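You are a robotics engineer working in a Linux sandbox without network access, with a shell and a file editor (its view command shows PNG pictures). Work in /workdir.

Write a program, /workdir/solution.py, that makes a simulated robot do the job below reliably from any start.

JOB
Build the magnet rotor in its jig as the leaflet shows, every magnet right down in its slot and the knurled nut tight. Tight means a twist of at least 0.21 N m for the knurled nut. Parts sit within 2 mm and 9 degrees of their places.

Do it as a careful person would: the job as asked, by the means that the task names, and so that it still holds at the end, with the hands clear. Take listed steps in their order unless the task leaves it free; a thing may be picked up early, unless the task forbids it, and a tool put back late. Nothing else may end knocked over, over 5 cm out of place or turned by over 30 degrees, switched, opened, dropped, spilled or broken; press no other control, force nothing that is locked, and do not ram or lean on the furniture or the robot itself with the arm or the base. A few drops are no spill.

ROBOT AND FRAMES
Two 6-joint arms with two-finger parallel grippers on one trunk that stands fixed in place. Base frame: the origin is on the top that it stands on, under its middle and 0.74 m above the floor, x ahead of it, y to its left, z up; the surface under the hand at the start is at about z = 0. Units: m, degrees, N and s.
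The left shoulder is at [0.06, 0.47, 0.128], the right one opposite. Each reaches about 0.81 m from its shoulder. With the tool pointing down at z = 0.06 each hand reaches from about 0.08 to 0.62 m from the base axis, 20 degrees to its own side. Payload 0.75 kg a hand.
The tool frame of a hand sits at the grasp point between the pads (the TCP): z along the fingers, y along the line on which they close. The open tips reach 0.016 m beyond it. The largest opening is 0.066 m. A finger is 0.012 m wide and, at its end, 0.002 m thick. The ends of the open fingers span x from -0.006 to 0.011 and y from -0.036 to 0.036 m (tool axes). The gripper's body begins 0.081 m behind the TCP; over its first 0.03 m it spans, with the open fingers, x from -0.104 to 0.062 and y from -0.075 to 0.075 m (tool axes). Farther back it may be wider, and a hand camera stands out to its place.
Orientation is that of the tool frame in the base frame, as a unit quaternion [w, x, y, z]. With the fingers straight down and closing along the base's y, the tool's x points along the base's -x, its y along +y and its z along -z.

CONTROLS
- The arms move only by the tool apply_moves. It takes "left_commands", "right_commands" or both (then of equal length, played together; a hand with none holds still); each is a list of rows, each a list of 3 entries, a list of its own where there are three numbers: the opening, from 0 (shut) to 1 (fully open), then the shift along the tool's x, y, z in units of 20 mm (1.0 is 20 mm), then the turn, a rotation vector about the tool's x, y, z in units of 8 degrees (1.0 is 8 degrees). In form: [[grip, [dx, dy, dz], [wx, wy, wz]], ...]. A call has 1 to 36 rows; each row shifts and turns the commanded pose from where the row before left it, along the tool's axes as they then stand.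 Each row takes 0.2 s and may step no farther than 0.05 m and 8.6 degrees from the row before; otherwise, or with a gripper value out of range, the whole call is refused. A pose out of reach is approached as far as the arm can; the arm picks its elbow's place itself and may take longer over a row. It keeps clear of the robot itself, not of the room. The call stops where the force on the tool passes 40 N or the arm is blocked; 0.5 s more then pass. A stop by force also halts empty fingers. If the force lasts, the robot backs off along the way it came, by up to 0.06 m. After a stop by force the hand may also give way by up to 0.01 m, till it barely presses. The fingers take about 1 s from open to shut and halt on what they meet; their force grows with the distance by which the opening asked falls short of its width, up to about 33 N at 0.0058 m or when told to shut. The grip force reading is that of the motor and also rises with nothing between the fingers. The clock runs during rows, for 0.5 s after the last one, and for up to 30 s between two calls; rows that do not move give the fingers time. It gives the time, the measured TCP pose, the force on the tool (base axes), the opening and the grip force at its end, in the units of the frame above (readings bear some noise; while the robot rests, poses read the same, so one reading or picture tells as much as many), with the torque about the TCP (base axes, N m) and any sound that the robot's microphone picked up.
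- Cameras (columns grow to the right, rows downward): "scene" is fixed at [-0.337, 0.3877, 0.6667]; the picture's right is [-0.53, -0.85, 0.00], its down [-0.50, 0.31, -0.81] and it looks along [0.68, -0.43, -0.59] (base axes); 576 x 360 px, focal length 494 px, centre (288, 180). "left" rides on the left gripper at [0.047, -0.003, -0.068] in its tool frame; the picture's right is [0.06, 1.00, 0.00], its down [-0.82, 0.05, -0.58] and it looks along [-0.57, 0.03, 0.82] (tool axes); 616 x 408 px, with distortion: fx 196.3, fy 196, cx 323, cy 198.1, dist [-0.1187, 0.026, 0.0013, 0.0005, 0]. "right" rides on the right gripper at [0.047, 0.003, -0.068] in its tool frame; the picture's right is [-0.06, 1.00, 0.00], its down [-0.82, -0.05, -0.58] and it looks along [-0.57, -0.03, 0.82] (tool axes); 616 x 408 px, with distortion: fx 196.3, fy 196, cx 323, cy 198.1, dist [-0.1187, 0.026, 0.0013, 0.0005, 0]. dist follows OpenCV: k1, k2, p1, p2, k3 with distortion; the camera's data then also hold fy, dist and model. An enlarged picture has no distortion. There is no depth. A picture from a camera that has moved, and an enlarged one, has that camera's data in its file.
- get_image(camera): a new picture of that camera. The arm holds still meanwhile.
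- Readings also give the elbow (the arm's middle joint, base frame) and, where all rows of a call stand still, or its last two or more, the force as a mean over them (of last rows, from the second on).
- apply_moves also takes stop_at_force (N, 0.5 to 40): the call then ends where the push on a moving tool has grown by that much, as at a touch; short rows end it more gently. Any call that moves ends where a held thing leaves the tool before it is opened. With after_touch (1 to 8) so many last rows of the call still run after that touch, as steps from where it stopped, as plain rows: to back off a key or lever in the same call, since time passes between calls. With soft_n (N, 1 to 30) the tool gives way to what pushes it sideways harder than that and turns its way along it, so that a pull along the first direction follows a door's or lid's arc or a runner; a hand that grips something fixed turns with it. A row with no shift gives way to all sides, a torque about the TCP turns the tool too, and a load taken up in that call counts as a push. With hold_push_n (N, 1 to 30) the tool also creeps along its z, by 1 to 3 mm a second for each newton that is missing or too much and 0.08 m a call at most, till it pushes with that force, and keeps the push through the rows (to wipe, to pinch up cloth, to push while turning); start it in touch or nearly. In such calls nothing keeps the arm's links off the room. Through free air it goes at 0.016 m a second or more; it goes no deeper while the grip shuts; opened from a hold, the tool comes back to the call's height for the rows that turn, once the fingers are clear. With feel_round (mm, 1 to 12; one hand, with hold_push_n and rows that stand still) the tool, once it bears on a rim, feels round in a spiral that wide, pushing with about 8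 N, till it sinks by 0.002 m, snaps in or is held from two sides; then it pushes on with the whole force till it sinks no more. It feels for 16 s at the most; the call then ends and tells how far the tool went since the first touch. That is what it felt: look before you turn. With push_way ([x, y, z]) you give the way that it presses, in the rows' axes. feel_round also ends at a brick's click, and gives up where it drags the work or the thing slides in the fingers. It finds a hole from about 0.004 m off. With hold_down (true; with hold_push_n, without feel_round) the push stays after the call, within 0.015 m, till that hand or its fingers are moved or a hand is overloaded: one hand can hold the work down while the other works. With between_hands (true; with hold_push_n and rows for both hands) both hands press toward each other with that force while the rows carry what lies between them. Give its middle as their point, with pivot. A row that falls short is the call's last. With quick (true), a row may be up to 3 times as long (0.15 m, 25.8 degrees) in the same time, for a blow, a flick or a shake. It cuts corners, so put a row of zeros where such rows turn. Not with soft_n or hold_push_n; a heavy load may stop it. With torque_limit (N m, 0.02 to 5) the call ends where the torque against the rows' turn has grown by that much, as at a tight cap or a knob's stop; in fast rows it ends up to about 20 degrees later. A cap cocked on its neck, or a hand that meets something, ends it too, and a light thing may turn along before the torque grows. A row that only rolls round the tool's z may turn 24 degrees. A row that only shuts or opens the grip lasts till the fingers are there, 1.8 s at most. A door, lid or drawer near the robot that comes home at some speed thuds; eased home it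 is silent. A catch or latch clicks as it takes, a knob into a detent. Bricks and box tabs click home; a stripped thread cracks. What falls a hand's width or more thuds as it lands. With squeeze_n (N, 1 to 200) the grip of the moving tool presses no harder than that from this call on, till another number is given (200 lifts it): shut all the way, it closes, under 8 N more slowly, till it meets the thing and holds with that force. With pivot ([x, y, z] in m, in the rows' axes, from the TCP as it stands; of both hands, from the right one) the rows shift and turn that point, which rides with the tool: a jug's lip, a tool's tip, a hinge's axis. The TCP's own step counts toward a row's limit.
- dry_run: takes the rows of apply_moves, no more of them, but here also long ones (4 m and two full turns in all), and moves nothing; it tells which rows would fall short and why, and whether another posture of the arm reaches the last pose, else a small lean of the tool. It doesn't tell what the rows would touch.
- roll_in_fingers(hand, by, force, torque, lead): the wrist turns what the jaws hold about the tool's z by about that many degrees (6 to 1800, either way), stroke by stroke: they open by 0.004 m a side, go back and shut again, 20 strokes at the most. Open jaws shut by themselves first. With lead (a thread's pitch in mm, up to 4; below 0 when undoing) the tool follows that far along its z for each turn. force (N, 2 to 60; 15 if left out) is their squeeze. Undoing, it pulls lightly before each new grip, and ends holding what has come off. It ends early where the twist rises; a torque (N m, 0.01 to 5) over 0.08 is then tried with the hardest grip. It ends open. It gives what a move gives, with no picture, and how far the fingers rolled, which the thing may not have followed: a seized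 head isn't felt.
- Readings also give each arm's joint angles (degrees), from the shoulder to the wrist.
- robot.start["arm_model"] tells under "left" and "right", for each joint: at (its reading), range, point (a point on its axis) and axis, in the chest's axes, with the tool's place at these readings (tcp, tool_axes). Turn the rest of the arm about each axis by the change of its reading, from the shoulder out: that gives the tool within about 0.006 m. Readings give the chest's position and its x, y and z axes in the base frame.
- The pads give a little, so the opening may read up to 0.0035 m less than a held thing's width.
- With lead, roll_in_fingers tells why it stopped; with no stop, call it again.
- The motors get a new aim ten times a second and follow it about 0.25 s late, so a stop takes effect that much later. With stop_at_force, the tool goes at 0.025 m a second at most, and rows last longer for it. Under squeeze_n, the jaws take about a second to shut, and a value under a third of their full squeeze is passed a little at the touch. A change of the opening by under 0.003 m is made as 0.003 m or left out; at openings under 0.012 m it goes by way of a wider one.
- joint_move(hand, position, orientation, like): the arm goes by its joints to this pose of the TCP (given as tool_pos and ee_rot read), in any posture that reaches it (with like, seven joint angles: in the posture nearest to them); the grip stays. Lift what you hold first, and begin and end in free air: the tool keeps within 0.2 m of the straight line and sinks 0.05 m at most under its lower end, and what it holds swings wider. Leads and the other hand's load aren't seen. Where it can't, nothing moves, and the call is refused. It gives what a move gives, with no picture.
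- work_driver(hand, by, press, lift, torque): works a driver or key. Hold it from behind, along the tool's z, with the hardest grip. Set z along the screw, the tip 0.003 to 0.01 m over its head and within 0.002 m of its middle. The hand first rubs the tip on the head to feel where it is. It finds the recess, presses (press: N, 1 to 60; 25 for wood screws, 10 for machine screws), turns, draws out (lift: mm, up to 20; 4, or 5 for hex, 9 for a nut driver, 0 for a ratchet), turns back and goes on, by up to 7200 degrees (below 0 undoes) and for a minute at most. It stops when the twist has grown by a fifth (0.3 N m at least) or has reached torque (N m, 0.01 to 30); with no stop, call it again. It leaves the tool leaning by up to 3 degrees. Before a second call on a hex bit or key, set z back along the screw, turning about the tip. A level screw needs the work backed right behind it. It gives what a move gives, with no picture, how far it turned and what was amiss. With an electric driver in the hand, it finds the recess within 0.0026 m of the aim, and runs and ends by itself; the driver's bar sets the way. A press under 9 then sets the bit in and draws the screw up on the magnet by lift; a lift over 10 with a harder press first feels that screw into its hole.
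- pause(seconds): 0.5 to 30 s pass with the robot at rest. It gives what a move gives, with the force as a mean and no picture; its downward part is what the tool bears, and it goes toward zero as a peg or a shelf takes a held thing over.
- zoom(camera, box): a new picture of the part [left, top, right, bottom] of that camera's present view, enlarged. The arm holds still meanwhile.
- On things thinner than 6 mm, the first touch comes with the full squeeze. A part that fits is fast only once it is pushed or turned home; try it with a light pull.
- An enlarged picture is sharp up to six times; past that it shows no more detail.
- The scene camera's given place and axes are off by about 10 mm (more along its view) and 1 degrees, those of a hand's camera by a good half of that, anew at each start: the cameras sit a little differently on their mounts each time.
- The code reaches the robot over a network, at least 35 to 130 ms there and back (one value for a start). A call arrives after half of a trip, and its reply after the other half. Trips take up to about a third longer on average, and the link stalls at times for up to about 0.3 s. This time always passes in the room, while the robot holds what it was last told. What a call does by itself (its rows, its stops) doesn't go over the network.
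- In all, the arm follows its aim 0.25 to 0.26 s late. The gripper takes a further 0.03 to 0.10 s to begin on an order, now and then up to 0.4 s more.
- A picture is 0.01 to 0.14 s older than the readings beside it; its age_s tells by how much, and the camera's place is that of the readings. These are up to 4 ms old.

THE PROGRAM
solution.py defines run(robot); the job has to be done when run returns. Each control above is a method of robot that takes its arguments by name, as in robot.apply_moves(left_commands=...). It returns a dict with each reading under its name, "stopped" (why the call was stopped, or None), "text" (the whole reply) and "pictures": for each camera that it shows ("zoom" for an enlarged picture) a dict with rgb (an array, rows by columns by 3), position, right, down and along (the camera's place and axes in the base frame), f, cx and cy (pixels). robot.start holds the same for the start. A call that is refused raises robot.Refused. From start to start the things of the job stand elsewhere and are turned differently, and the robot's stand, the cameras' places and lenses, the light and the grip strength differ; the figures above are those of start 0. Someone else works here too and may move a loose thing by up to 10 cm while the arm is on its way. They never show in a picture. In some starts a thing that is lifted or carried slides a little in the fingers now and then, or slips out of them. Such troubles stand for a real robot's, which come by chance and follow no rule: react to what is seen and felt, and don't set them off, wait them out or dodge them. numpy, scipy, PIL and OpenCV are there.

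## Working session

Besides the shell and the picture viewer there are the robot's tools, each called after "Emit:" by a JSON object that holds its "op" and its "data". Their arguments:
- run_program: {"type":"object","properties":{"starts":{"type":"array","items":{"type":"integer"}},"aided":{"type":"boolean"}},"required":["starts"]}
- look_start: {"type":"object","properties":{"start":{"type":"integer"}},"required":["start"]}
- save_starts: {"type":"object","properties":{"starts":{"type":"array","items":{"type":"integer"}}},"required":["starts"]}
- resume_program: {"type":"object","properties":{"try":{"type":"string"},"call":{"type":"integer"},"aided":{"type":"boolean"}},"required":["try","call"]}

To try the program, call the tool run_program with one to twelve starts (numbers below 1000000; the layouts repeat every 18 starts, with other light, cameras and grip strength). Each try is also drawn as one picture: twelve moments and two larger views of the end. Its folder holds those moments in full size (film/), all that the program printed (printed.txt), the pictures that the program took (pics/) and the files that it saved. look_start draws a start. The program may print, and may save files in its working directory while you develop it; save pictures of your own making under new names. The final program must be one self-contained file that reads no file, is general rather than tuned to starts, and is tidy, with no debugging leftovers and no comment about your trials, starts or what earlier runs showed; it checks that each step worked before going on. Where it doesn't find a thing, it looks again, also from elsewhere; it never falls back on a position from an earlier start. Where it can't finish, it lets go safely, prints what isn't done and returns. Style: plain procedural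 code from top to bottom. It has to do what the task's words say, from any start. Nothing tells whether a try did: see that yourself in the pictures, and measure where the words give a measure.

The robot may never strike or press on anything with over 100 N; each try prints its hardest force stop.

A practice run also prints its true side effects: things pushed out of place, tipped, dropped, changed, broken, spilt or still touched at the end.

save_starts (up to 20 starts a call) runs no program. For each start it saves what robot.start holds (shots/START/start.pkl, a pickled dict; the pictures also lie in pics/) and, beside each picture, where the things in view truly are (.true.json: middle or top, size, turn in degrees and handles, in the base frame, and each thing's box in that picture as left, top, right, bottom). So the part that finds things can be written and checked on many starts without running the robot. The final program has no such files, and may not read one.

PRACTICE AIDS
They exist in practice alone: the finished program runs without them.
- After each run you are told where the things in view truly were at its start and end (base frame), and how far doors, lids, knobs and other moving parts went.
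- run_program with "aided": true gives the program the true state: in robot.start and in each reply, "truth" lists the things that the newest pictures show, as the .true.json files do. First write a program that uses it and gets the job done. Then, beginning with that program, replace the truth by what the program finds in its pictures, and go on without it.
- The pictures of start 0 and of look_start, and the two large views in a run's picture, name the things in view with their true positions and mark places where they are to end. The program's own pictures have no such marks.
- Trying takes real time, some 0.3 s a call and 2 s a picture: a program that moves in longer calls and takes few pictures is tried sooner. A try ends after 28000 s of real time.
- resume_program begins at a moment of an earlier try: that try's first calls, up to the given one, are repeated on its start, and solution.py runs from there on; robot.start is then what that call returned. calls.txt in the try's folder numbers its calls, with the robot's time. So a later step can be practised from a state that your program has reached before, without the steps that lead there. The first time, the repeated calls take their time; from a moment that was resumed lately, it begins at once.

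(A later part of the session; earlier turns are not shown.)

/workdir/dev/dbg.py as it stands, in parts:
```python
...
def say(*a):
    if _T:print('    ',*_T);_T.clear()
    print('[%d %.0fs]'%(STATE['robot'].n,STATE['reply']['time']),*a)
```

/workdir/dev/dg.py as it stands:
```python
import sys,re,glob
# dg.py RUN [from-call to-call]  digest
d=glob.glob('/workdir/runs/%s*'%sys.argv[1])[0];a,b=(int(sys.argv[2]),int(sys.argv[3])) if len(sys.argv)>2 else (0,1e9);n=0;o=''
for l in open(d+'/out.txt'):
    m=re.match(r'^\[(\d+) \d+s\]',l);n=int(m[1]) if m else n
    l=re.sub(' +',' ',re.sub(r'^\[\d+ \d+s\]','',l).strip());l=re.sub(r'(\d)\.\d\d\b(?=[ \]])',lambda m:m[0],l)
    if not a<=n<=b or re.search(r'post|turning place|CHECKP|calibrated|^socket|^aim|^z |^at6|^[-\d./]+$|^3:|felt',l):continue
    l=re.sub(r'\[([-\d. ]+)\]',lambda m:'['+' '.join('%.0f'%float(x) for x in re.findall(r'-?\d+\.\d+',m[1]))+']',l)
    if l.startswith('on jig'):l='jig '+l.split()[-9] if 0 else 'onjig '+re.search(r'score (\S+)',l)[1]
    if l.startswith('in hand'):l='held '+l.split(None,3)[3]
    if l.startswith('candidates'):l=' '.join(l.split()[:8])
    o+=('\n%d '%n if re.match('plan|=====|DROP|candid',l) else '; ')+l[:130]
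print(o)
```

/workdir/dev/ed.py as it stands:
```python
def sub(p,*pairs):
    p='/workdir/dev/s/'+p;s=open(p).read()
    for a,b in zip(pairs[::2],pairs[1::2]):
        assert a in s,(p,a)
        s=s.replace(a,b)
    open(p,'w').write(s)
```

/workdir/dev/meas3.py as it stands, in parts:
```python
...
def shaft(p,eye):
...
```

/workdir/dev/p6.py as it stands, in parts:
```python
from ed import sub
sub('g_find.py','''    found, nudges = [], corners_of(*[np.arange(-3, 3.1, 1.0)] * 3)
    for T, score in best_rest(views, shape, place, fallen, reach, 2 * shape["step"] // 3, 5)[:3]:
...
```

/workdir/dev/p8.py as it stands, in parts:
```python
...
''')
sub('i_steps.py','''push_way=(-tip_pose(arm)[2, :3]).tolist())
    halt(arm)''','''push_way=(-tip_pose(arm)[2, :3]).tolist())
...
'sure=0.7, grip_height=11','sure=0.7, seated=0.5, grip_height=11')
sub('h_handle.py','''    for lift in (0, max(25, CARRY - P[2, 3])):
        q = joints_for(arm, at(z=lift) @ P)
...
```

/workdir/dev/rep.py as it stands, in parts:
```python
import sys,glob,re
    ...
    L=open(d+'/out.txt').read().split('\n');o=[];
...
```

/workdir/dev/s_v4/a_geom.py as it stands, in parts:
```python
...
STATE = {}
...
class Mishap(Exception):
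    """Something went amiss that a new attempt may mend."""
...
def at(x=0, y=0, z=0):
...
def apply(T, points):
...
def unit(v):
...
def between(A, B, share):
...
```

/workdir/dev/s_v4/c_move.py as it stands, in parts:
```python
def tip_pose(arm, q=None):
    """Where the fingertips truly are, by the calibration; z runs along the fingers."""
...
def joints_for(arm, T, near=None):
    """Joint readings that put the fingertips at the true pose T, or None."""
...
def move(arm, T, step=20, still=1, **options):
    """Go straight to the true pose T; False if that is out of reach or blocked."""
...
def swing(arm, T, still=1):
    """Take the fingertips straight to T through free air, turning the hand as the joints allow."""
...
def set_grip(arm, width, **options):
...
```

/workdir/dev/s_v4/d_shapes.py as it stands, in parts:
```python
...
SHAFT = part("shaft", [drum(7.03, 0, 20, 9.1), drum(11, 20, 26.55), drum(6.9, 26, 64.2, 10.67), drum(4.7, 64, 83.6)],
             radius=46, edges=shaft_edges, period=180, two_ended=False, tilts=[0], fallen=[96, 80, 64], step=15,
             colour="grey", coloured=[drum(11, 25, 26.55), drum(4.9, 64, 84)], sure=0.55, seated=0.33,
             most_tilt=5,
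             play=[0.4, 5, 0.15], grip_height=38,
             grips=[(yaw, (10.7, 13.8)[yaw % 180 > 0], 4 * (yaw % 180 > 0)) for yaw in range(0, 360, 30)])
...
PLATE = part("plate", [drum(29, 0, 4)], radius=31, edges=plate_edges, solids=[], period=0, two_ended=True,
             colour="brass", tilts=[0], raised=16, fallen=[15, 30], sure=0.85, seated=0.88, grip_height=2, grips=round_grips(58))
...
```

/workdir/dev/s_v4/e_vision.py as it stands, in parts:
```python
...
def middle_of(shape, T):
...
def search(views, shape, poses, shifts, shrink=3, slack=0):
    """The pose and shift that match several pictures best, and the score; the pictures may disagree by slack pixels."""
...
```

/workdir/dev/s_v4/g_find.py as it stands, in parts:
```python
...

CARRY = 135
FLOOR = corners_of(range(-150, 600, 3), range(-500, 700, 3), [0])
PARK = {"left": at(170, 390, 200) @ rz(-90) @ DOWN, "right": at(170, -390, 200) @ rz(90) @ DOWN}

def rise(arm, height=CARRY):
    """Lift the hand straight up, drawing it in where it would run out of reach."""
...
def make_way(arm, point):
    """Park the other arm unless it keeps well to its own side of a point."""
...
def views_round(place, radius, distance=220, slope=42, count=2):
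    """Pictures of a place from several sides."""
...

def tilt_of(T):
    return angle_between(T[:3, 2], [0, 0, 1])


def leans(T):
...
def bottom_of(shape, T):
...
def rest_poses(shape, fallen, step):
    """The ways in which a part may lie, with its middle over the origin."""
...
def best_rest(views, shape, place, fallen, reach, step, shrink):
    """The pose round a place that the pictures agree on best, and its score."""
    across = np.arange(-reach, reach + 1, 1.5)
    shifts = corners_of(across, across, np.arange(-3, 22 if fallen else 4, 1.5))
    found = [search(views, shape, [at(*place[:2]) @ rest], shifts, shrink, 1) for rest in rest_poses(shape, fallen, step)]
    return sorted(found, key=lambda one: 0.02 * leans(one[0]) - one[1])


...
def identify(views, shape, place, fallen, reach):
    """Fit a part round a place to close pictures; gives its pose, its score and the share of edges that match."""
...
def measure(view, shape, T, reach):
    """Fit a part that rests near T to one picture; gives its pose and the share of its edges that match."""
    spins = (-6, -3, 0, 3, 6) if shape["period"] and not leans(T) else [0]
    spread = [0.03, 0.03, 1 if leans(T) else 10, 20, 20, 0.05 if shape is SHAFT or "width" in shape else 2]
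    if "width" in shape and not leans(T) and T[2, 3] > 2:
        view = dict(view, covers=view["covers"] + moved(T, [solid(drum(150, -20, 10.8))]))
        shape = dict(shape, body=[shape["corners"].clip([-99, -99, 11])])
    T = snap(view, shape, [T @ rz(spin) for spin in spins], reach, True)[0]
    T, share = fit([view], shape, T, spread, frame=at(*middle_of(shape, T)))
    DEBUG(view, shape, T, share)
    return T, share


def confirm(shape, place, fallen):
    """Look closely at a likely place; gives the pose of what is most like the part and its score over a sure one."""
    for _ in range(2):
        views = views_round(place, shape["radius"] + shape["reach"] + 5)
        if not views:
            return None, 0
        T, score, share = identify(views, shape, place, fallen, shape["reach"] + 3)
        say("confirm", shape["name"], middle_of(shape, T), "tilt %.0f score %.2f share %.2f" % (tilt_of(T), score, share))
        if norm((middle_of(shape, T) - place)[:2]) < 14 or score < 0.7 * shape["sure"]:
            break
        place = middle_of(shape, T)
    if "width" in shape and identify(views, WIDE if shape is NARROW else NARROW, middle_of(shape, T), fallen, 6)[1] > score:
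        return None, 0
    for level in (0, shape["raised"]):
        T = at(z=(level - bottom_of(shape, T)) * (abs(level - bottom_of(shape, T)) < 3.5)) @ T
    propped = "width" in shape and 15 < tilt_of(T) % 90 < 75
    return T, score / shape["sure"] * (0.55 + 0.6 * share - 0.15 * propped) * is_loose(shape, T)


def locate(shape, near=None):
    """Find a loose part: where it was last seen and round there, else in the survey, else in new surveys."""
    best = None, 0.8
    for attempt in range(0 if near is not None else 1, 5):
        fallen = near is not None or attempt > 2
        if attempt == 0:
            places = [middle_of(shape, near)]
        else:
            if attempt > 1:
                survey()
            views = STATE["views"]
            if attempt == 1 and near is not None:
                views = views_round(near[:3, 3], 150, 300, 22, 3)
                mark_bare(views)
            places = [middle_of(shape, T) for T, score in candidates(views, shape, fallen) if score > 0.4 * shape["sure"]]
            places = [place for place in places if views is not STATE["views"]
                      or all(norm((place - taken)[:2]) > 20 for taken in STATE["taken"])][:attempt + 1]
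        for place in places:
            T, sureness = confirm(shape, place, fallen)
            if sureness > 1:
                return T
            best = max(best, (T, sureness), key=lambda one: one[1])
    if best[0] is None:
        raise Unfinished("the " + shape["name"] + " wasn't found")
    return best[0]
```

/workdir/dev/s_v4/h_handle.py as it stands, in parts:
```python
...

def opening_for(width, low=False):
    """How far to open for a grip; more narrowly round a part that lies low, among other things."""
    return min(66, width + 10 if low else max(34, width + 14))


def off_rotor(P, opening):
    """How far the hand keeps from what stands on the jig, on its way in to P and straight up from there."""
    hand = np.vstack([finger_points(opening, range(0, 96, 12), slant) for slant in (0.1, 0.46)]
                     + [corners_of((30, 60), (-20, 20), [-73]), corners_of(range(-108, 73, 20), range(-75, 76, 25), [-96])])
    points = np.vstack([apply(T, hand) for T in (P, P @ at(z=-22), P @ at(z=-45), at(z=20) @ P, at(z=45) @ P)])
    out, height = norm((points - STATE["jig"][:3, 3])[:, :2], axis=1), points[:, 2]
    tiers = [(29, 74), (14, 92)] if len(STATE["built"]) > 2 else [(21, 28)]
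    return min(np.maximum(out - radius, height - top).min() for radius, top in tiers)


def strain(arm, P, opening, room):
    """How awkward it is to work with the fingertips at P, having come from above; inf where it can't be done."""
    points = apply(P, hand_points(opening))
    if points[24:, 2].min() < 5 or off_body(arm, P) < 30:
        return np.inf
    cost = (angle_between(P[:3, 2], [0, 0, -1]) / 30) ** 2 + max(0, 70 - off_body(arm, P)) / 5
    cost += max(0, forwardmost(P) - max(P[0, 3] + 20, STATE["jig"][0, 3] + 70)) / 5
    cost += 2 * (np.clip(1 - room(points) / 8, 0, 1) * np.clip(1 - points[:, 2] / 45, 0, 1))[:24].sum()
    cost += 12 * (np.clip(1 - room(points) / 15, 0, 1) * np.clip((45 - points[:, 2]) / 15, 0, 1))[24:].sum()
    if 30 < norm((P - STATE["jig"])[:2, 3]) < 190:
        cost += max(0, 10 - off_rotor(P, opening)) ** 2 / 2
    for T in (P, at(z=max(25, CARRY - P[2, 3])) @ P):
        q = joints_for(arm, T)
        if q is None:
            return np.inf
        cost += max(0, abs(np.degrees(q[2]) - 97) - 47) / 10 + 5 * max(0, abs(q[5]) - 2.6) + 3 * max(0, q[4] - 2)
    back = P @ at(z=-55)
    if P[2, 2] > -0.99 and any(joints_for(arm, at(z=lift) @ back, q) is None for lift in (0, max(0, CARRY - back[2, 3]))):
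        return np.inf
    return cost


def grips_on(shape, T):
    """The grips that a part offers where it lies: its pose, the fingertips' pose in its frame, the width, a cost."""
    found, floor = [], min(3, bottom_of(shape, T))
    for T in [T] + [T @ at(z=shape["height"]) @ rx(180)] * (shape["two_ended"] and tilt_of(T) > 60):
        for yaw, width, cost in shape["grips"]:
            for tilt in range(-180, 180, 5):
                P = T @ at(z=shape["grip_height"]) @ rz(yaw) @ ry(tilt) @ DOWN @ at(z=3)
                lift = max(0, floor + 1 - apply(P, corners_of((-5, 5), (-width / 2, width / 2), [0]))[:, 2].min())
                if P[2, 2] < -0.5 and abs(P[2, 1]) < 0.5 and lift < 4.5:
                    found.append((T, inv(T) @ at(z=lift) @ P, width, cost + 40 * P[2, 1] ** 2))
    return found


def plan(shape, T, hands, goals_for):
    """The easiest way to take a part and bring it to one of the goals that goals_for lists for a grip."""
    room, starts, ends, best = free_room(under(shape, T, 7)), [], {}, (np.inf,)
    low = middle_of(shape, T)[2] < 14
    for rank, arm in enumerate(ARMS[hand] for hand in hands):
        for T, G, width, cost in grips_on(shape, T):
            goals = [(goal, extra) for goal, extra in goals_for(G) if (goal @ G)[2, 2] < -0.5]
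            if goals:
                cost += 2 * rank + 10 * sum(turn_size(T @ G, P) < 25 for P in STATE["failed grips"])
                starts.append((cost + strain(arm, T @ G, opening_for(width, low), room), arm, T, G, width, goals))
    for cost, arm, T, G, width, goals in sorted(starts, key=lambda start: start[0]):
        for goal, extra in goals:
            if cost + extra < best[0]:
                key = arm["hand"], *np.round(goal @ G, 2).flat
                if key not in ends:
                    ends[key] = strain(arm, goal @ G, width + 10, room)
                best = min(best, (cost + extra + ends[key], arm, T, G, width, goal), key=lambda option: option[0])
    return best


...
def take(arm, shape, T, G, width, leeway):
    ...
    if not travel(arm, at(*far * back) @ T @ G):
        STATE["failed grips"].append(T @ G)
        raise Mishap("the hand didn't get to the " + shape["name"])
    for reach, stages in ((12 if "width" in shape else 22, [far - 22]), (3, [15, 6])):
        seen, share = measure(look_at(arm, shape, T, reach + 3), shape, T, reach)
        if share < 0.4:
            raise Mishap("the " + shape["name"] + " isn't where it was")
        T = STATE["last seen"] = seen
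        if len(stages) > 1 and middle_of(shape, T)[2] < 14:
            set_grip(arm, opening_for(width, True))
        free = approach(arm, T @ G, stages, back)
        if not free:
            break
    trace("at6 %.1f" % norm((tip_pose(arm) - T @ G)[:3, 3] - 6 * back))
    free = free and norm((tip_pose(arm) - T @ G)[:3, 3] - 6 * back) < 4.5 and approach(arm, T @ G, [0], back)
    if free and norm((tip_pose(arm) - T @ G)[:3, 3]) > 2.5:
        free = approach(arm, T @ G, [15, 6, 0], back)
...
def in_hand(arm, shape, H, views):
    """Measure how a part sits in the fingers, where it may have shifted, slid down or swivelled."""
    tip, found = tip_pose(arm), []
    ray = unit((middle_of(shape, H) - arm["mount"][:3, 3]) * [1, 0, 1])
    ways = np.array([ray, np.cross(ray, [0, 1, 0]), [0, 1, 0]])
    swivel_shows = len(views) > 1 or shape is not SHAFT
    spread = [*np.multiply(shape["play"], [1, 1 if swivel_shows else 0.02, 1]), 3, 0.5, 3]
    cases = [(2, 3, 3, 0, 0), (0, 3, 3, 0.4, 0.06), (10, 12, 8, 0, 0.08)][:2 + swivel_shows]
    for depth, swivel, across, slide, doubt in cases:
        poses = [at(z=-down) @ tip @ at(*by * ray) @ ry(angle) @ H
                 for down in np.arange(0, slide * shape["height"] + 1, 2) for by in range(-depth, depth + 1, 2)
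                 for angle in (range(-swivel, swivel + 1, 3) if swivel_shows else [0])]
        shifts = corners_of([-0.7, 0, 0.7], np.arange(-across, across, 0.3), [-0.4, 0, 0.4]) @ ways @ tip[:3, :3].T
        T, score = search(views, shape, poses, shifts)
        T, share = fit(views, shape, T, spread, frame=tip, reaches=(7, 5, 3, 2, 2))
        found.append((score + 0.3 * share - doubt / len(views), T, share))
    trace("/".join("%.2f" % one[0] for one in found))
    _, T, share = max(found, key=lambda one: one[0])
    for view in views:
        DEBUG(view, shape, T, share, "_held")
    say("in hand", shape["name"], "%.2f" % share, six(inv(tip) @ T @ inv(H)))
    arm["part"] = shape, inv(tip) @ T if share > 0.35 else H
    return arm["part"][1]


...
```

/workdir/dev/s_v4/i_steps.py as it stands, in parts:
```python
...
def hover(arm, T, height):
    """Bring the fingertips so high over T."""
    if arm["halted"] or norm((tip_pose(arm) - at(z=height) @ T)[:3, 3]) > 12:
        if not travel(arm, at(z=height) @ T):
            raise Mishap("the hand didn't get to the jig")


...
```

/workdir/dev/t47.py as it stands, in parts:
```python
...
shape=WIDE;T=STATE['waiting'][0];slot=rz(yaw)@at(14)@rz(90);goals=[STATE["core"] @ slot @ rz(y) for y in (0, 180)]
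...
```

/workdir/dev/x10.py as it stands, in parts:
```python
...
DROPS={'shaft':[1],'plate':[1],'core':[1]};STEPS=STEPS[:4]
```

```bash
cd /workdir/dev; python - <<'E'
from ed import sub
sub('g_find.py',
'''    spins = (-6, -3, 0, 3, 6) if shape["period"] and not leans(T) else [0]
    spread = [0.03, 0.03, 1 if leans(T) else 10, 20, 20, 0.05 if shape is SHAFT or "width" in shape else 2]
    if "width" in shape and not leans(T) and T[2, 3] > 2:
''','''    turns = shape["period"] and not leans(T) and "width" not in shape
    spins = (-6, -3, 0, 3, 6) if turns else [0]
    spread = [0.03, 0.03, 10 if turns else 0.4, 20, 20, 0.05 if shape is SHAFT else 1.2 if "width" in shape else 2]
    if "width" in shape and tilt_of(T) < 5:
''',
'''CARRY = 135
''','''CARRY = 135
CORE_FACE = 69.5
''',
'''    found = [search(views, shape, [at(*place[:2]) @ rest], shifts, shrink, 1) for rest in rest_poses(shape, fallen, step)]
''','''    ground = at(*place[:2], CORE_FACE * (place[2] > CORE_FACE))
    found = [search(views, shape, [ground @ rest], shifts, shrink, 1) for rest in rest_poses(shape, fallen, step)]
''',
'''    for _ in range(2):
        views = views_round(place, shape["radius"] + shape["reach"] + 5)
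        if not views:
            return None, 0
        T, score, share = identify(views, shape, place, fallen, shape["reach"] + 3)
''','''    reach = 30 if place[2] > CORE_FACE else shape["reach"] + 3
    for _ in range(2):
        views = views_round(place, shape["radius"] + reach + 2)
        if not views:
            return None, 0
        T, score, share = identify(views, shape, place, fallen, reach)
''',
'''    for level in (0, shape["raised"]):''','''    for level in (0, shape["raised"], CORE_FACE):''',
'''            places = [middle_of(shape, near)]
''','''            places = [middle_of(shape, near)]
            if "width" in shape and norm((near - STATE["jig"])[:2, 3]) < 70:
                places = [apply(STATE["jig"], [0, 0, CORE_FACE + 8])]
''')
sub('h_handle.py',
'''def opening_for(width, low=False):
    """How far to open for a grip; more narrowly round a part that lies low, among other things."""
    return min(66, width + 10 if low else max(34, width + 14))
''','''def opening_for(width, snug=False):
    return min(66, width + 10 if snug else max(34, width + 14))


def hemmed_in(shape, T):
    """Whether a part lies low, among other things, or on the core, beside the shaft."""
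    return not 13 < middle_of(shape, T)[2] < CORE_FACE
''',
'''    tiers = [(29, 74), (14, 92)] if len(STATE["built"]) > 2 else [(21, 28)]
''','''    tiers = [(3, 90)] if P[2, 3] > 67 else [(29, 74), (14, 92)] if len(STATE["built"]) > 2 else [(21, 28)]
''',
'''    if 30 < norm((P - STATE["jig"])[:2, 3]) < 190:''','''    if 30 * (P[2, 3] < 67) <= norm((P - STATE["jig"])[:2, 3]) < 190:''',
'''    for T in (P, at(z=max(25, CARRY - P[2, 3])) @ P):''','''    for T in (P, at(z=max(25, CARRY + 3 - P[2, 3])) @ P):''',
'''        cost += max(0, abs(np.degrees(q[2]) - 97) - 47) / 10 + 5 * max(0, abs(q[5]) - 2.6) + 3 * max(0, q[4] - 2)
''','''        elbow = np.degrees(q[2])
        cost += max(0, abs(elbow - 97) - 47) / 10 + 2 * max(0, 39 - elbow)
        cost += 5 * max(0, abs(q[5]) - 2.6) + 3 * max(0, q[4] - 2)
''',
'''    found, floor = [], min(3, bottom_of(shape, T))
''','''    found, floor = [], CORE_FACE if bottom_of(shape, T) > 60 else min(3, bottom_of(shape, T))
''',
'''    low = middle_of(shape, T)[2] < 14
''','''    snug = hemmed_in(shape, T)
''','opening_for(width, low), room','opening_for(width, snug), room',
'''        if len(stages) > 1 and middle_of(shape, T)[2] < 14:''','''        if len(stages) > 1 and hemmed_in(shape, T):''',
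'''    arm["part"] = shape, inv(tip) @ T if share > 0.35 else H
''','''    if "width" in shape and len(views) > 1 and share < 0.55:
        raise Mishap("the " + shape["name"] + " sits askew in the fingers")
    arm["part"] = shape, inv(tip) @ T if share > 0.35 else H
''')
sub('i_steps.py',
'''    """Bring the fingertips so high over T."""
''','''    """Bring the fingertips so high over T, or to the carrying height where that is out of reach."""
    if joints_for(arm, at(z=height) @ T) is None:
        height = min(height, CARRY - T[2, 3])
''')
E
grep -n "< 14" s/*.py; grep -n "69.5" s/*.py; for a in "059_start291 m14_0 90" "059_start290 m14_180 270" "059_start249 m14_0 90" "059_start249 m14_180 270"; do python t47.py $a | head -4; done
```

```text
s/g_find.py:235:        if norm((middle_of(shape, T) - place)[:2]) < 14 or score < 0.7 * shape["sure"]:
s/g_find.py:5:CORE_FACE = 69.5
s/i_steps.py:331:         ("the upper plate", stack, (PLATE, 69.5, 22.5)),
[ -0.00  -0.01 -89.15 330.86 -104.31   4.01] [  0.00   0.00 -89.20 270.98  99.67   0.00] [  0.00   0.00  90.80 284.97  99.86  39.50]
27.5 right 5 a11.6 b0.9 c15.0 ex0.0 [-19.43 -19.72 -87.61] [ 19.78 -19.51  89.22] [ 64.92  41.03  60.01  11.57  54.61 -31.25]
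28.1 right 5 a12.2 b0.9 c15.0 ex0.0 [ 19.78 -19.50  89.27] [ 19.78 -19.51  89.22] [ 64.92  41.03  60.01  11.57  54.61 -31.25]
28.3 right 19 a14.5 b13.8 c0.0 ex0.0 [  0.36 -50.00   0.80] [  0.35 -50.00   0.75] [ 83.39  54.31  45.56 -51.93  75.87  92.54]
[  0.00  -0.00 -90.10 293.57 -190.79   4.00] [ -0.00  -0.00 -90.15 235.25  99.31   0.00] [ -0.00  -0.00 -90.15 221.25  99.35  39.50]
26.1 right 19 a14.5 b11.6 c0.0 ex0.0 [ -0.04 -50.00  -0.09] [ -0.06 -50.00  -0.14] [ 89.70  52.86  48.84 -50.28  82.24  98.06]
28.1 right 5 a11.8 b0.4 c15.0 ex0.8 [ 15.67 -15.71  88.90] [ 15.67 -15.71  88.86] [ 71.99  37.92  64.65   6.95  58.37 -20.60]
28.3 right 5 a12.0 b0.4 c15.0 ex0.8 [-15.71 -15.68 -89.10] [ 15.67 -15.71  88.86] [ 71.99  37.92  64.65   6.95  58.37 -20.60]
[  0.00   0.00 -90.15 241.94 -102.37   4.01] [ -0.00  -0.00 -90.19 184.40  99.68   0.00] [  0.00   0.00  89.81 198.40  99.64  39.50]
28.2 right 5 a11.9 b0.4 c15.0 ex0.8 [ 15.67 -15.71  88.85] [ 15.66 -15.71  88.81] [ 74.79  36.67  66.34   5.47  57.72 -20.01]
28.7 right 5 a13.1 b0.7 c15.0 ex0.0 [ 19.58 -19.63  88.29] [ 19.57 -19.63  88.25] [ 74.27  33.54  73.20   8.08  49.36 -22.44]
29.2 right 5 a10.9 b0.7 c15.0 ex2.5 [ 11.76 -11.79  89.29] [ 11.75 -11.79  89.25] [ 75.29  40.46  58.52   3.46  66.48 -18.27]
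[  0.00   0.00 -90.15 241.71 -190.36   4.00] [ -0.00  -0.00 -90.19 184.40  99.68   0.00] [ -0.00  -0.00 -90.19 170.40  99.73  39.50]
27.5 right 5 a11.3 b0.4 c15.0 ex0.8 [ 15.67 -15.71  88.85] [ 15.66 -15.71  88.81] [ 77.81  35.20  68.91   4.37  56.33 -16.67]
28.1 right 5 a12.4 b0.7 c15.0 ex0.0 [ 19.58 -19.63  88.29] [ 19.57 -19.63  88.25] [ 77.39  32.15  75.60   6.56  47.94 -18.72]
28.5 right 5 a10.6 b0.4 c15.0 ex2.5 [ 11.76 -11.79  89.29] [ 11.75 -11.79  89.25] [ 78.22  38.87  61.37   2.71  65.03 -15.21]
```

```bash
cd /workdir/dev; python - <<'E'
from ed import sub
sub('g_find.py',
'''def tilt_of(T):''','''def on_core(point):
    return point[2] > CORE_FACE - 3


def tilt_of(T):''',
'CORE_FACE * (place[2] > CORE_FACE))','CORE_FACE * on_core(place))',
'30 if place[2] > CORE_FACE else','30 if on_core(place) else')
sub('h_handle.py','if P[2, 3] > 67 else','if on_core(P[:3, 3]) else',
'''    if 30 * (P[2, 3] < 67) <= norm((P - STATE["jig"])[:2, 3]) < 190:''','''    if on_core(P[:3, 3]) or 30 < norm((P - STATE["jig"])[:2, 3]) < 190:''',
'''    return not 13 < middle_of(shape, T)[2] < CORE_FACE''','''    return middle_of(shape, T)[2] < 13 or on_core(middle_of(shape, T))''')
sub('i_steps.py','(PLATE, 69.5, 22.5)','(PLATE, CORE_FACE, 22.5)')
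E
cat > x9.py <<'E'
import random
_fetch=fetch;_count={}
def fetch(shape,T,hands,goals):
    arm,H,goal=_fetch(shape,T,hands,goals)
    k=_count[shape['name']]=_count.get(shape['name'],0)+1
    us=DROPS.get(shape['name'],{}).get(k)
    if us:
        make_way(arm,goal[:3,3]);rise(arm);R=random.Random(str(STATE['reply']))
        u=R.choice(us)
        here=tip_pose(arm);to=at(z=CARRY-(goal@inv(H))[2,3])@goal@inv(H)
        if u:swing(arm,between(here,to,min(u,1)),still=2 if u>=1 else 0)
        if u>1:
            a=unit((goal-STATE['jig'])[:3,3]*[1,1,0])*4.5
            move(arm,at(*a)@at(z=33 if u==2 else 45)@goal@inv(H),still=2)
        say('DROP',shape['name'],u,tip_pose(arm)[:3,3])
        arm['held']=0;set_grip(arm,arm['width']+6)
        arm['held']=arm['load']=0;STATE['last seen']=at(*tip_pose(arm)[:2,3])
        raise Mishap('the part left the fingers (test)')
    return arm,H,goal
E
(cat x9.py; echo "DROPS={'wide magnet':{2:[0,.3,.55,.8]},'narrow magnet':{2:[1,2,3]},'nut':{1:[0,.4,.7]}}") > x10.py; ./rs.sh "" "" "" x10.py
```

```text
(no output)
```

Emit:
{"op": "run_program", "data": {"starts": [296,297,299,301,302,305,291,290]}}

```text
start 296: the program ran to its end; ended at 1051 s after 498 calls; force stops 0; side effects: none; picture: runs/060_start296/film.png
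truly, at the start (base frame, m): rotor shaft middle [0.365, -0.015, 0.042], turned -88.0 degrees; brass end plate middle [0.35, 0.309, 0.018], turned -90.0 degrees; brass end plate middle [0.35, 0.221, 0.018], turned -90.0 degrees; slotted rotor core middle [0.168, 0.063, 0.015], turned 110.0 degrees; wide magnet middle [0.343, -0.109, 0.019], turned -90.0 degrees; wide magnet middle [0.343, -0.153, 0.019], turned -90.0 degrees; wide magnet middle [0.343, -0.197, 0.019], turned -90.0 degrees; wide magnet middle [0.343, -0.241, 0.019], turned -90.0 degrees; narrow magnet middle [0.283, -0.109, 0.019], turned -90.0 degrees; narrow magnet middle [0.283, -0.153, 0.019], turned -90.0 degrees; narrow magnet middle [0.283, -0.197, 0.019], turned -90.0 degrees; narrow magnet middle [0.283, -0.241, 0.019], turned -90.0 degrees; knurled nut middle [0.267, 0.338, 0.008], turned 112.0 degrees; leaflet middle [0.606, -0.039, 0.133], turned -85.0 degrees
truly, at the end (base frame, m): rotor shaft middle [0.285, 0.05, 0.05], turned -90.0 degrees; brass end plate middle [0.35, 0.309, 0.018], turned -90.0 degrees; brass end plate middle [0.285, 0.05, 0.038], turned -90.0 degrees; slotted rotor core middle [0.285, 0.05, 0.055], turned -90.0 degrees; wide magnet middle [0.285, 0.036, 0.055], turned -1.0 degrees; wide magnet middle [0.319, -0.02, 0.013], turned -87.0 degrees; wide magnet middle [0.343, -0.197, 0.019], turned -90.0 degrees; wide magnet middle [0.343, -0.241, 0.019], turned -90.0 degrees; narrow magnet middle [0.283, -0.109, 0.019], turned -90.0 degrees; narrow magnet middle [0.283, -0.153, 0.019], turned -90.0 degrees; narrow magnet middle [0.283, -0.197, 0.019], turned -90.0 degrees; narrow magnet middle [0.283, -0.241, 0.019], turned -90.0 degrees; knurled nut middle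 [0.267, 0.338, 0.008], turned 112.0 degrees
    raise Unfinished("the " + shape["name"] + " lies out of reach")
<run_path>.Unfinished: the wide magnet lies out of reach

start 297: the program ran to its end; ended at 1791 s after 971 calls; force stops 0; side effects: none; picture: runs/060_start297/film.png
truly, at the start (base frame, m): rotor shaft middle [0.126, -0.036, 0.042], turned 27.0 degrees; brass end plate middle [0.35, 0.309, 0.018], turned -90.0 degrees; brass end plate middle [0.35, 0.221, 0.018], turned -90.0 degrees; slotted rotor core middle [0.266, 0.421, 0.015], turned 22.0 degrees; wide magnet middle [0.343, -0.109, 0.019], turned -90.0 degrees; wide magnet middle [0.343, -0.153, 0.019], turned -90.0 degrees; wide magnet middle [0.343, -0.197, 0.019], turned -90.0 degrees; wide magnet middle [0.343, -0.241, 0.019], turned -90.0 degrees; narrow magnet middle [0.283, -0.109, 0.019], turned -90.0 degrees; narrow magnet middle [0.283, -0.153, 0.019], turned -90.0 degrees; narrow magnet middle [0.283, -0.197, 0.019], turned -90.0 degrees; narrow magnet middle [0.283, -0.241, 0.019], turned -90.0 degrees; knurled nut middle [0.213, 0.133, 0.008], turned -127.0 degrees; leaflet middle [0.507, 0.138, 0.133], turned -89.0 degrees
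truly, at the end (base frame, m): rotor shaft middle [0.285, 0.05, 0.05], turned 90.0 degrees; brass end plate middle [0.285, 0.05, 0.072], turned 178.0 degrees; brass end plate middle [0.285, 0.05, 0.038], turned 90.0 degrees; slotted rotor core middle [0.285, 0.05, 0.055], turned -91.0 degrees; wide magnet middle [0.285, 0.036, 0.055], turned -1.0 degrees; wide magnet middle [0.299, 0.05, 0.055], turned -90.0 degrees; wide magnet middle [0.285, 0.064, 0.055], turned -1.0 degrees; wide magnet middle [0.271, 0.05, 0.055], turned -91.0 degrees; narrow magnet middle [0.285, 0.027, 0.055], turned 179.0 degrees; narrow magnet middle [0.308, 0.05, 0.055], turned 89.0 degrees; narrow magnet middle [0.286, 0.072, 0.055], turned 0.0 degrees; narrow magnet middle [0.263, 0.05, 0.055], turned -92.0 degrees; knurled nut middle [0.213, 0.133, 0.008], turned -127.0 degrees; leaflet middle [0.507, 0.138, 0.133], turned -89.0 degrees
    raise Unfinished("the " + shape["name"] + " isn't in its place")
<run_path>.Unfinished: the nut isn't in its place

start 299: the program ran to its end; ended at 1833 s after 958 calls; force stops 0; side effects: none; picture: runs/060_start299/film.png
truly, at the start (base frame, m): rotor shaft middle [0.255, 0.348, 0.042], turned -105.0 degrees; brass end plate middle [0.35, 0.309, 0.018], turned -90.0 degrees; brass end plate middle [0.35, 0.221, 0.018], turned -90.0 degrees; slotted rotor core middle [0.15, 0.34, 0.015], turned 79.0 degrees; wide magnet middle [0.343, -0.109, 0.019], turned -90.0 degrees; wide magnet middle [0.343, -0.153, 0.019], turned -90.0 degrees; wide magnet middle [0.343, -0.197, 0.019], turned -90.0 degrees; wide magnet middle [0.343, -0.241, 0.019], turned -90.0 degrees; narrow magnet middle [0.283, -0.109, 0.019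], turned -90.0 degrees; narrow magnet middle [0.283, -0.153, 0.019], turned -90.0 degrees; narrow magnet middle [0.283, -0.197, 0.019], turned -90.0 degrees; narrow magnet middle [0.283, -0.241, 0.019], turned -90.0 degrees; knurled nut middle [0.176, 0.106, 0.008], turned 111.0 degrees; leaflet middle [0.599, -0.077, 0.133], turned -83.0 degrees
truly, at the end (base frame, m): rotor shaft middle [0.285, 0.05, 0.05], turned -92.0 degrees; brass end plate middle [0.285, 0.05, 0.038], turned -92.0 degrees; brass end plate middle [0.285, 0.05, 0.072], turned -80.0 degrees; slotted rotor core middle [0.285, 0.05, 0.055], turned -94.0 degrees; wide magnet middle [0.284, 0.036, 0.055], turned -3.0 degrees; wide magnet middle [0.299, 0.049, 0.055], turned 87.0 degrees; wide magnet middle [0.286, 0.064, 0.055], turned -3.0 degrees; wide magnet middle [0.271, 0.051, 0.055], turned -93.0 degrees; narrow magnet middle [0.283, 0.028, 0.055], turned 176.0 degrees; narrow magnet middle [0.307, 0.049, 0.055], turned -93.0 degrees; narrow magnet middle [0.286, 0.073, 0.055], turned -3.0 degrees; narrow magnet middle [0.263, 0.051, 0.055], turned -94.0 degrees; knurled nut middle [0.285, 0.05, 0.082], turned 160.0 degrees
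CHECKPOINT s8 call 953 t 1824.8
[958 1833s] ALL DONE

start 301: the program ran to its end; ended at 1790 s after 923 calls; force stops 0; side effects: none; picture: runs/060_start301/film.png
truly, at the start (base frame, m): rotor shaft middle [0.364, 0.124, 0.042], turned 0.0 degrees; brass end plate middle [0.35, 0.309, 0.018], turned -90.0 degrees; brass end plate middle [0.35, 0.221, 0.018], turned -90.0 degrees; slotted rotor core middle [0.142, 0.34, 0.015], turned -144.0 degrees; wide magnet middle [0.343, -0.109, 0.019], turned -90.0 degrees; wide magnet middle [0.343, -0.153, 0.019], turned -90.0 degrees; wide magnet middle [0.343, -0.197, 0.019], turned -90.0 degrees; wide magnet middle [0.343, -0.241, 0.019], turned -90.0 degrees; narrow magnet middle [0.283, -0.109, 0.019], turned -90.0 degrees; narrow magnet middle [0.283, -0.153, 0.019], turned -90.0 degrees; narrow magnet middle [0.283, -0.197, 0.019], turned -90.0 degrees; narrow magnet middle [0.283, -0.241, 0.019], turned -90.0 degrees; knurled nut middle [0.203, 0.115, 0.008], turned -24.0 degrees; leaflet middle [0.547, 0.04, 0.133], turned -85.0 degrees
truly, at the end (base frame, m): rotor shaft middle [0.285, 0.05, 0.05], turned 88.0 degrees; brass end plate middle [0.285, 0.05, 0.038], turned -95.0 degrees; brass end plate middle [0.285, 0.05, 0.072], turned 177.0 degrees; slotted rotor core middle [0.285, 0.05, 0.055], turned 84.0 degrees; wide magnet middle [0.284, 0.036, 0.055], turned -6.0 degrees; wide magnet middle [0.299, 0.049, 0.055], turned 84.0 degrees; wide magnet middle [0.286, 0.064, 0.055], turned -6.0 degrees; wide magnet middle [0.271, 0.051, 0.055], turned -96.0 degrees; narrow magnet middle [0.283, 0.028, 0.055], turned -6.0 degrees; narrow magnet middle [0.307, 0.048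, 0.055], turned -95.0 degrees; narrow magnet middle [0.287, 0.073, 0.055], turned -6.0 degrees; narrow magnet middle [0.263, 0.053, 0.055], turned 86.0 degrees; knurled nut middle [0.285, 0.05, 0.082], turned -25.0 degrees
CHECKPOINT s8 call 918 t 1782.1
[923 1790s] ALL DONE

start 302: the program ran to its end; ended at 1817 s after 997 calls; force stops 0; side effects: none; picture: runs/060_start302/film.png
truly, at the start (base frame, m): rotor shaft middle [0.368, 0.128, 0.042], turned 144.0 degrees; brass end plate middle [0.35, 0.309, 0.018], turned -90.0 degrees; brass end plate middle [0.35, 0.221, 0.018], turned -90.0 degrees; slotted rotor core middle [0.195, 0.466, 0.015], turned 56.0 degrees; wide magnet middle [0.343, -0.109, 0.019], turned -90.0 degrees; wide magnet middle [0.343, -0.153, 0.019], turned -90.0 degrees; wide magnet middle [0.343, -0.197, 0.019], turned -90.0 degrees; wide magnet middle [0.343, -0.241, 0.019], turned -90.0 degrees; narrow magnet middle [0.283, -0.109, 0.019], turned -90.0 degrees; narrow magnet middle [0.283, -0.153, 0.019], turned -90.0 degrees; narrow magnet middle [0.283, -0.197, 0.019], turned -90.0 degrees; narrow magnet middle [0.283, -0.241, 0.019], turned -90.0 degrees; knurled nut middle [0.161, 0.114, 0.008], turned 109.0 degrees; leaflet middle [0.582, 0.075, 0.133], turned -95.0 degrees
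truly, at the end (base frame, m): rotor shaft middle [0.285, 0.05, 0.05], turned 88.0 degrees; brass end plate middle [0.285, 0.05, 0.072], turned 8.0 degrees; brass end plate middle [0.285, 0.05, 0.038], turned -79.0 degrees; slotted rotor core middle [0.285, 0.05, 0.055], turned -94.0 degrees; wide magnet middle [0.284, 0.036, 0.055], turned -4.0 degrees; wide magnet middle [0.299, 0.049, 0.055], turned -93.0 degrees; wide magnet middle [0.286, 0.064, 0.055], turned -4.0 degrees; wide magnet middle [0.271, 0.051, 0.055], turned -94.0 degrees; narrow magnet middle [0.283, 0.027, 0.055], turned -4.0 degrees; narrow magnet middle [0.308, 0.048, 0.055], turned 86.0 degrees; narrow magnet middle [0.286, 0.072, 0.055], turned -4.0 degrees; narrow magnet middle [0.262, 0.052, 0.055], turned -92.0 degrees; knurled nut middle [0.285, 0.05, 0.082], turned 74.0 degrees
CHECKPOINT s8 call 992 t 1809.7
[997 1817s] ALL DONE

start 305: the program ran to its end; ended at 1481 s after 737 calls; force stops 0; side effects: none; picture: runs/060_start305/film.png
truly, at the start (base frame, m): rotor shaft middle [0.184, 0.376, 0.042], turned -107.0 degrees; brass end plate middle [0.35, 0.309, 0.018], turned -90.0 degrees; brass end plate middle [0.35, 0.221, 0.018], turned -90.0 degrees; slotted rotor core middle [0.353, 0.47, 0.015], turned -151.0 degrees; wide magnet middle [0.343, -0.109, 0.019], turned -90.0 degrees; wide magnet middle [0.343, -0.153, 0.019], turned -90.0 degrees; wide magnet middle [0.343, -0.197, 0.019], turned -90.0 degrees; wide magnet middle [0.343, -0.241, 0.019], turned -90.0 degrees; narrow magnet middle [0.283, -0.109, 0.019], turned -90.0 degrees; narrow magnet middle [0.283, -0.153, 0.019], turned -90.0 degrees; narrow magnet middle [0.283,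 -0.197, 0.019], turned -90.0 degrees; narrow magnet middle [0.283, -0.241, 0.019], turned -90.0 degrees; knurled nut middle [0.177, 0.286, 0.008], turned 159.0 degrees
truly, at the end (base frame, m): rotor shaft middle [0.285, 0.05, 0.05], turned -91.0 degrees; brass end plate middle [0.285, 0.05, 0.038], turned -90.0 degrees; brass end plate middle [0.35, 0.221, 0.018], turned -90.0 degrees; slotted rotor core middle [0.285, 0.05, 0.055], turned -90.0 degrees; wide magnet middle [0.285, 0.036, 0.055], turned 0.0 degrees; wide magnet middle [0.299, 0.05, 0.055], turned -90.0 degrees; wide magnet middle [0.285, 0.064, 0.055], turned 0.0 degrees; wide magnet middle [0.271, 0.05, 0.055], turned -90.0 degrees; narrow magnet middle [0.285, 0.027, 0.055], turned 178.0 degrees; narrow magnet middle [0.307, -0.036, 0.007], turned -11.0 degrees; narrow magnet middle [0.283, -0.197, 0.019], turned -90.0 degrees; narrow magnet middle [0.283, -0.241, 0.019], turned -90.0 degrees; knurled nut middle [0.177, 0.286, 0.008], turned 159.0 degrees
    raise Unfinished("the " + shape["name"] + " wasn't found")
<run_path>.Unfinished: the narrow magnet wasn't found

start 291: the program ran to its end; ended at 1867 s after 961 calls; force stops 3, the hardest at 48 N; side effects: none; picture: runs/060_start291/film.png
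truly, at the start (base frame, m): rotor shaft middle [0.422, 0.081, 0.042], turned 126.0 degrees; brass end plate middle [0.35, 0.359, 0.018], turned -90.0 degrees; brass end plate middle [0.35, 0.271, 0.018], turned -90.0 degrees; slotted rotor core middle [0.069, 0.273, 0.015], turned 5.0 degrees; wide magnet middle [0.343, -0.059, 0.019], turned -90.0 degrees; wide magnet middle [0.343, -0.103, 0.019], turned -90.0 degrees; wide magnet middle [0.343, -0.147, 0.019], turned -90.0 degrees; wide magnet middle [0.343, -0.191, 0.019], turned -90.0 degrees; narrow magnet middle [0.283, -0.059, 0.019], turned -90.0 degrees; narrow magnet middle [0.283, -0.103, 0.019], turned -90.0 degrees; narrow magnet middle [0.283, -0.147, 0.019], turned -90.0 degrees; narrow magnet middle [0.283, -0.191, 0.019], turned -90.0 degrees; knurled nut middle [0.228, 0.188, 0.008], turned -145.0 degrees; leaflet middle [0.607, 0.118, 0.133], turned -92.0 degrees
truly, at the end (base frame, m): rotor shaft middle [0.285, 0.1, 0.05], turned 89.0 degrees; brass end plate middle [0.285, 0.1, 0.038], turned -90.0 degrees; brass end plate middle [0.285, 0.1, 0.072], turned -176.0 degrees; slotted rotor core middle [0.285, 0.1, 0.055], turned -91.0 degrees; wide magnet middle [0.285, 0.086, 0.055], turned -1.0 degrees; wide magnet middle [0.299, 0.099, 0.055], turned -91.0 degrees; wide magnet middle [0.286, 0.114, 0.055], turned -1.0 degrees; wide magnet middle [0.271, 0.1, 0.055], turned -91.0 degrees; narrow magnet middle [0.285, 0.077, 0.055], turned -1.0 degrees; narrow magnet middle [0.308, 0.099, 0.055], turned -91.0 degrees; narrow magnet middle [0.286, 0.122, 0.055], turned -1.0 degrees; narrow magnet middle [0.263, 0.1, 0.055], turned -91.0 degrees; knurled nut middle [0.25, 0.118, 0.023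], turned -179.0 degrees
    raise Unfinished("the " + shape["name"] + " isn't in its place")
<run_path>.Unfinished: the nut isn't in its place

start 290: the program ran to its end; ended at 2830 s after 1429 calls; force stops 0; side effects: none; picture: runs/060_start290/film.png
truly, at the start (base frame, m): rotor shaft middle [0.226, 0.438, 0.042], turned -162.0 degrees; brass end plate middle [0.3, 0.359, 0.018], turned -90.0 degrees; brass end plate middle [0.3, 0.271, 0.018], turned -90.0 degrees; slotted rotor core middle [0.406, 0.368, 0.015], turned 47.0 degrees; wide magnet middle [0.293, -0.059, 0.019], turned -90.0 degrees; wide magnet middle [0.293, -0.103, 0.019], turned -90.0 degrees; wide magnet middle [0.293, -0.147, 0.019], turned -90.0 degrees; wide magnet middle [0.293, -0.191, 0.019], turned -90.0 degrees; narrow magnet middle [0.233, -0.059, 0.019], turned -90.0 degrees; narrow magnet middle [0.233, -0.103, 0.019], turned -90.0 degrees; narrow magnet middle [0.233, -0.147, 0.019], turned -90.0 degrees; narrow magnet middle [0.233, -0.191, 0.019], turned -90.0 degrees; knurled nut middle [0.244, 0.183, 0.008], turned -175.0 degrees; leaflet middle [0.526, 0.037, 0.133], turned -84.0 degrees
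truly, at the end (base frame, m): rotor shaft middle [0.235, 0.1, 0.05], turned 91.0 degrees; brass end plate middle [0.235, 0.1, 0.072], turned 174.0 degrees; brass end plate middle [0.235, 0.1, 0.038], turned -74.0 degrees; slotted rotor core middle [0.235, 0.1, 0.055], turned -89.0 degrees; wide magnet middle [0.235, 0.086, 0.055], turned 1.0 degrees; wide magnet middle [0.249, 0.1, 0.055], turned 91.0 degrees; wide magnet middle [0.235, 0.114, 0.055], turned 1.0 degrees; wide magnet middle [0.221, 0.1, 0.055], turned -89.0 degrees; narrow magnet middle [0.235, 0.077, 0.055], turned -179.0 degrees; narrow magnet middle [0.258, 0.1, 0.055], turned -89.0 degrees; narrow magnet middle [0.235, 0.122, 0.055], turned -179.0 degrees; narrow magnet middle [0.213, 0.1, 0.055], turned -88.0 degrees; knurled nut middle [0.244, 0.183, 0.008], turned -175.0 degrees
    raise Unfinished("the " + shape["name"] + " isn't in its place")
<run_path>.Unfinished: the nut isn't in its place
```

```bash
cd /workdir/dev; python rep.py 060; for s in 297 290; do n=$(grep "===== the nut" /workdir/runs/060_start$s/out.txt | sed 's/^\[\([0-9]*\).*/\1/'); python dg.py 060_start$s $n 2000 | cut -c1-420 | head -20; done
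```

```text
060_start290 |findin|shaftx.|lowerp.|core.|widema.<the part left the fingers (test)><the wide magnet isn't where it was>Tfxfx<the wide magnet sits askew in the fingers><the fingers didn't get round the wide magnet><the fingers didn't get round the wide magnet>f..fxff.|narrowxfx.<the part left the fingers (test)>T<the hand didn't get to the narrow magnet>ffx...|upperpfxfxfxf.|nut<the fingers didn't get round the nut><the fingers didn't get round the nut><the fingers didn't get round the nut><the fingers didn't get round the nut><the nut isn't where it was><the nut isn't where it was>!!    raise Unfinished("the " + shape["name"] + " isn't in its place")!!<run_path>.Unfinished: the nut isn't in its place
060_start291 |findin|shaftx.|lowerp.|core.|widemaf.<the part left the fingers (test)>T.f.f.|narrow.<the part left the fingers (test)>TTf.f.ff.|upperp.|nut<the part left the fingers (test)><STOP 832><the fingers didn't get round the nut><the fingers didn't get round the nut><STOP 887><the fingers didn't get round the nut><STOP 915><the fingers didn't get round the nut><the fingers didn't get round the nut>!!    raise Unfinished("the " + shape["name"] + " isn't in its place")!!<run_path>.Unfinished: the nut isn't in its place
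060_start296 |findin|shaft.|lowerp.|core.|widema.<the part left the fingers (test)>!!    raise Unfinished("the " + shape["name"] + " lies out of reach")!!<run_path>.Unfinished: the wide magnet lies out of reach
060_start297 |findin|shaftxx.|lowerp.|core.|widemaf.<the part left the fingers (test)>T.f..|narrow.<the part left the fingers (test)>T.<the fingers didn't get round the narrow magnet>..|upperp.|nut<the fingers didn't get round the nut><the fingers didn't get round the nut><the nut isn't where it was><the fingers didn't get round the nut><the nut isn't where it was><the nut isn't where it was>!!    raise Unfinished("the " + shape["name"] + " isn't in its place")!!<run_path>.Unfinished: the nut isn't in its place
060_start299 |findin|shaftx.|lowerp.|coref.|widemaf.<STOP 314><the part left the fingers><the part left the fingers (test)><the fingers didn't get round the wide magnet>..f.|narrowf.<the part left the fingers (test)>f...|upperp.|nut<the part left the fingers (test)>.|tighte[958 1833s] ALL DONE
060_start301 |findin|shaft.|lowerp.|core.|widemaf.<the part left the fingers (test)>f.f.f.|narrowf.<the part left the fingers (test)>T<the narrow magnet sits askew in the fingers>f.fx.f.|upperp.|nut<the part left the fingers (test)>.|tighte[923 1790s] ALL DONE
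060_start302 |findin|shaftx.|lowerp.|core.|widema.<the part left the fingers (test)><the fingers didn't get round the wide magnet><the fingers didn't get round the wide magnet><the fingers didn't get round the wide magnet><the fingers didn't get round the wide magnet>T...|narrowf.<the part left the fingers (test)>f.f.f.|upperp.|nut<the part left the fingers (test)>.|tighte[997 1817s] ALL DONE
060_start305 |findin|shaftT.|lowerp.|core.|widemaf.<the part left the fingers (test)>...|narrow.<the part left the fingers (test)>!!    raise Unfinished("the " + shape["name"] + " wasn't found")!!<run_path>.Unfinished: the narrow magnet wasn't found
; onjig 1.10
818 ===== the nut cpu 198
818 candidates nut 1.00(346,219,10 t179) 0.93(209,133,9 t0) 0.62(448,31,16 t60); confirm nut [346 220 9] tilt 0 score 1.07 share 0.30
822 plan nut left True cost 23.2 w 29.6 [-8 -0 180 346 220 8] [-7 2 150 281 50 91]; Trying again: the fingers didn't get round the nut; onjig 0.06; confirm nut [346 220 9] tilt 0 score 1.07 share 0.33
849 plan nut left True cost 24.3 w 29.6 [0 -15 -0 346 220 8] [-12 -12 -89 280 49 91]; Trying again: the fingers didn't get round the nut; onjig 0.07; confirm nut [344 220 9] tilt 4 score 1.11 share 0.43
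877 plan nut left True cost 26.4 w 29.6 [-0 6 92 344 220 8] [6 2 -135 281 50 91]; Trying again: the nut isn't where it was; onjig 0.08; confirm nut [344 220 10] tilt 4 score 1.07 share 0.41
896 plan nut left True cost 25.2 w 29.6 [21 6 -151 345 221 8] [-13 17 74 280 49 91]; Trying again: the fingers didn't get round the nut; onjig 0.06; confirm nut [346 220 9] tilt 0 score 1.07 share 0.34
923 plan nut left True cost 26.8 w 29.6 [12 -28 44 347 221 8] [16 -27 59 281 51 91]; Trying again: the nut isn't where it was; onjig 0.06; confirm nut [346 220 9] tilt 0 score 1.08 share 0.32
944 plan nut left True cost 26.8 w 29.6 [12 -28 44 347 221 8] [-12 -28 -44 281 49 91]; Trying again: the nut isn't where it was; onjig 0.06; confirm nut [346 221 9] tilt 0 score 1.07 share 0.35; Traceback (most recent call last):; File "solution.py", line 1825, in run; step(*arguments);checkpoint('s%d'%i); ~~~~^^^^^^^^^^^^; File "solution.py", line 1570, in stack; raise Unfinished("the " + shape["name"] + " isn't in 
; onjig 1.13
1271 ===== the nut cpu 335
1271 candidates nut 1.00(300,268,10 t0) 0.95(243,182,9 t0) 0.91(301,267,4 t0); confirm nut [300 269 10] tilt 2 score 1.02 share 0.34
1275 plan nut left True cost 25.3 w 29.6 [-12 1 168 300 269 8] [-13 3 150 235 99 91]; Trying again: the fingers didn't get round the nut; onjig 0.04; confirm nut [299 269 9] tilt 5 score 1.05 share 0.45
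1302 plan nut left True cost 24.9 w 29.6 [21 9 -153 300 270 8] [-26 7 148 235 98 91]; Trying again: the fingers didn't get round the nut; onjig 0.10; confirm nut [301 270 9] tilt 0 score 1.02 share 0.38
1329 plan nut left True cost 26.8 w 29.6 [16 -21 74 301 271 8] [-3 -25 -15 236 99 91]; Trying again: the fingers didn't get round the nut; onjig 0.02; confirm nut [300 270 8] tilt 5 score 1.01 share 0.41
1358 plan nut left True cost 25.2 w 29.6 [-3 4 -91 300 270 8] [-0 -0 -165 234 99 91]; Trying again: the fingers didn't get round the nut; onjig 0.03; confirm nut [299 269 10] tilt 4 score 1.05 share 0.39
1385 plan nut left True cost 26.7 w 29.6 [-0 -16 6 300 269 8] [10 -18 60 235 100 91]; Trying again: the nut isn't where it was; onjig 0.06; confirm nut [299 269 10] tilt 4 score 1.04 share 0.37
1404 plan nut left True cost 26.2 w 29.6 [-1 -16 4 300 269 8] [10 -18 60 235 100 91]; Trying again: the nut isn't where it was; onjig 0.06; confirm nut [299 269 10] tilt 4 score 1.05 share 0.37; Traceback (most recent call last):; File "solution.py", line 1825, in run; step(*arguments);checkpoint('s%d'%i); ~~~~^^^^^^^^^^^^; File "solution.py", line 1570, in stack; raise Unfinished("the " + shape["name"] + " isn't in 
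```

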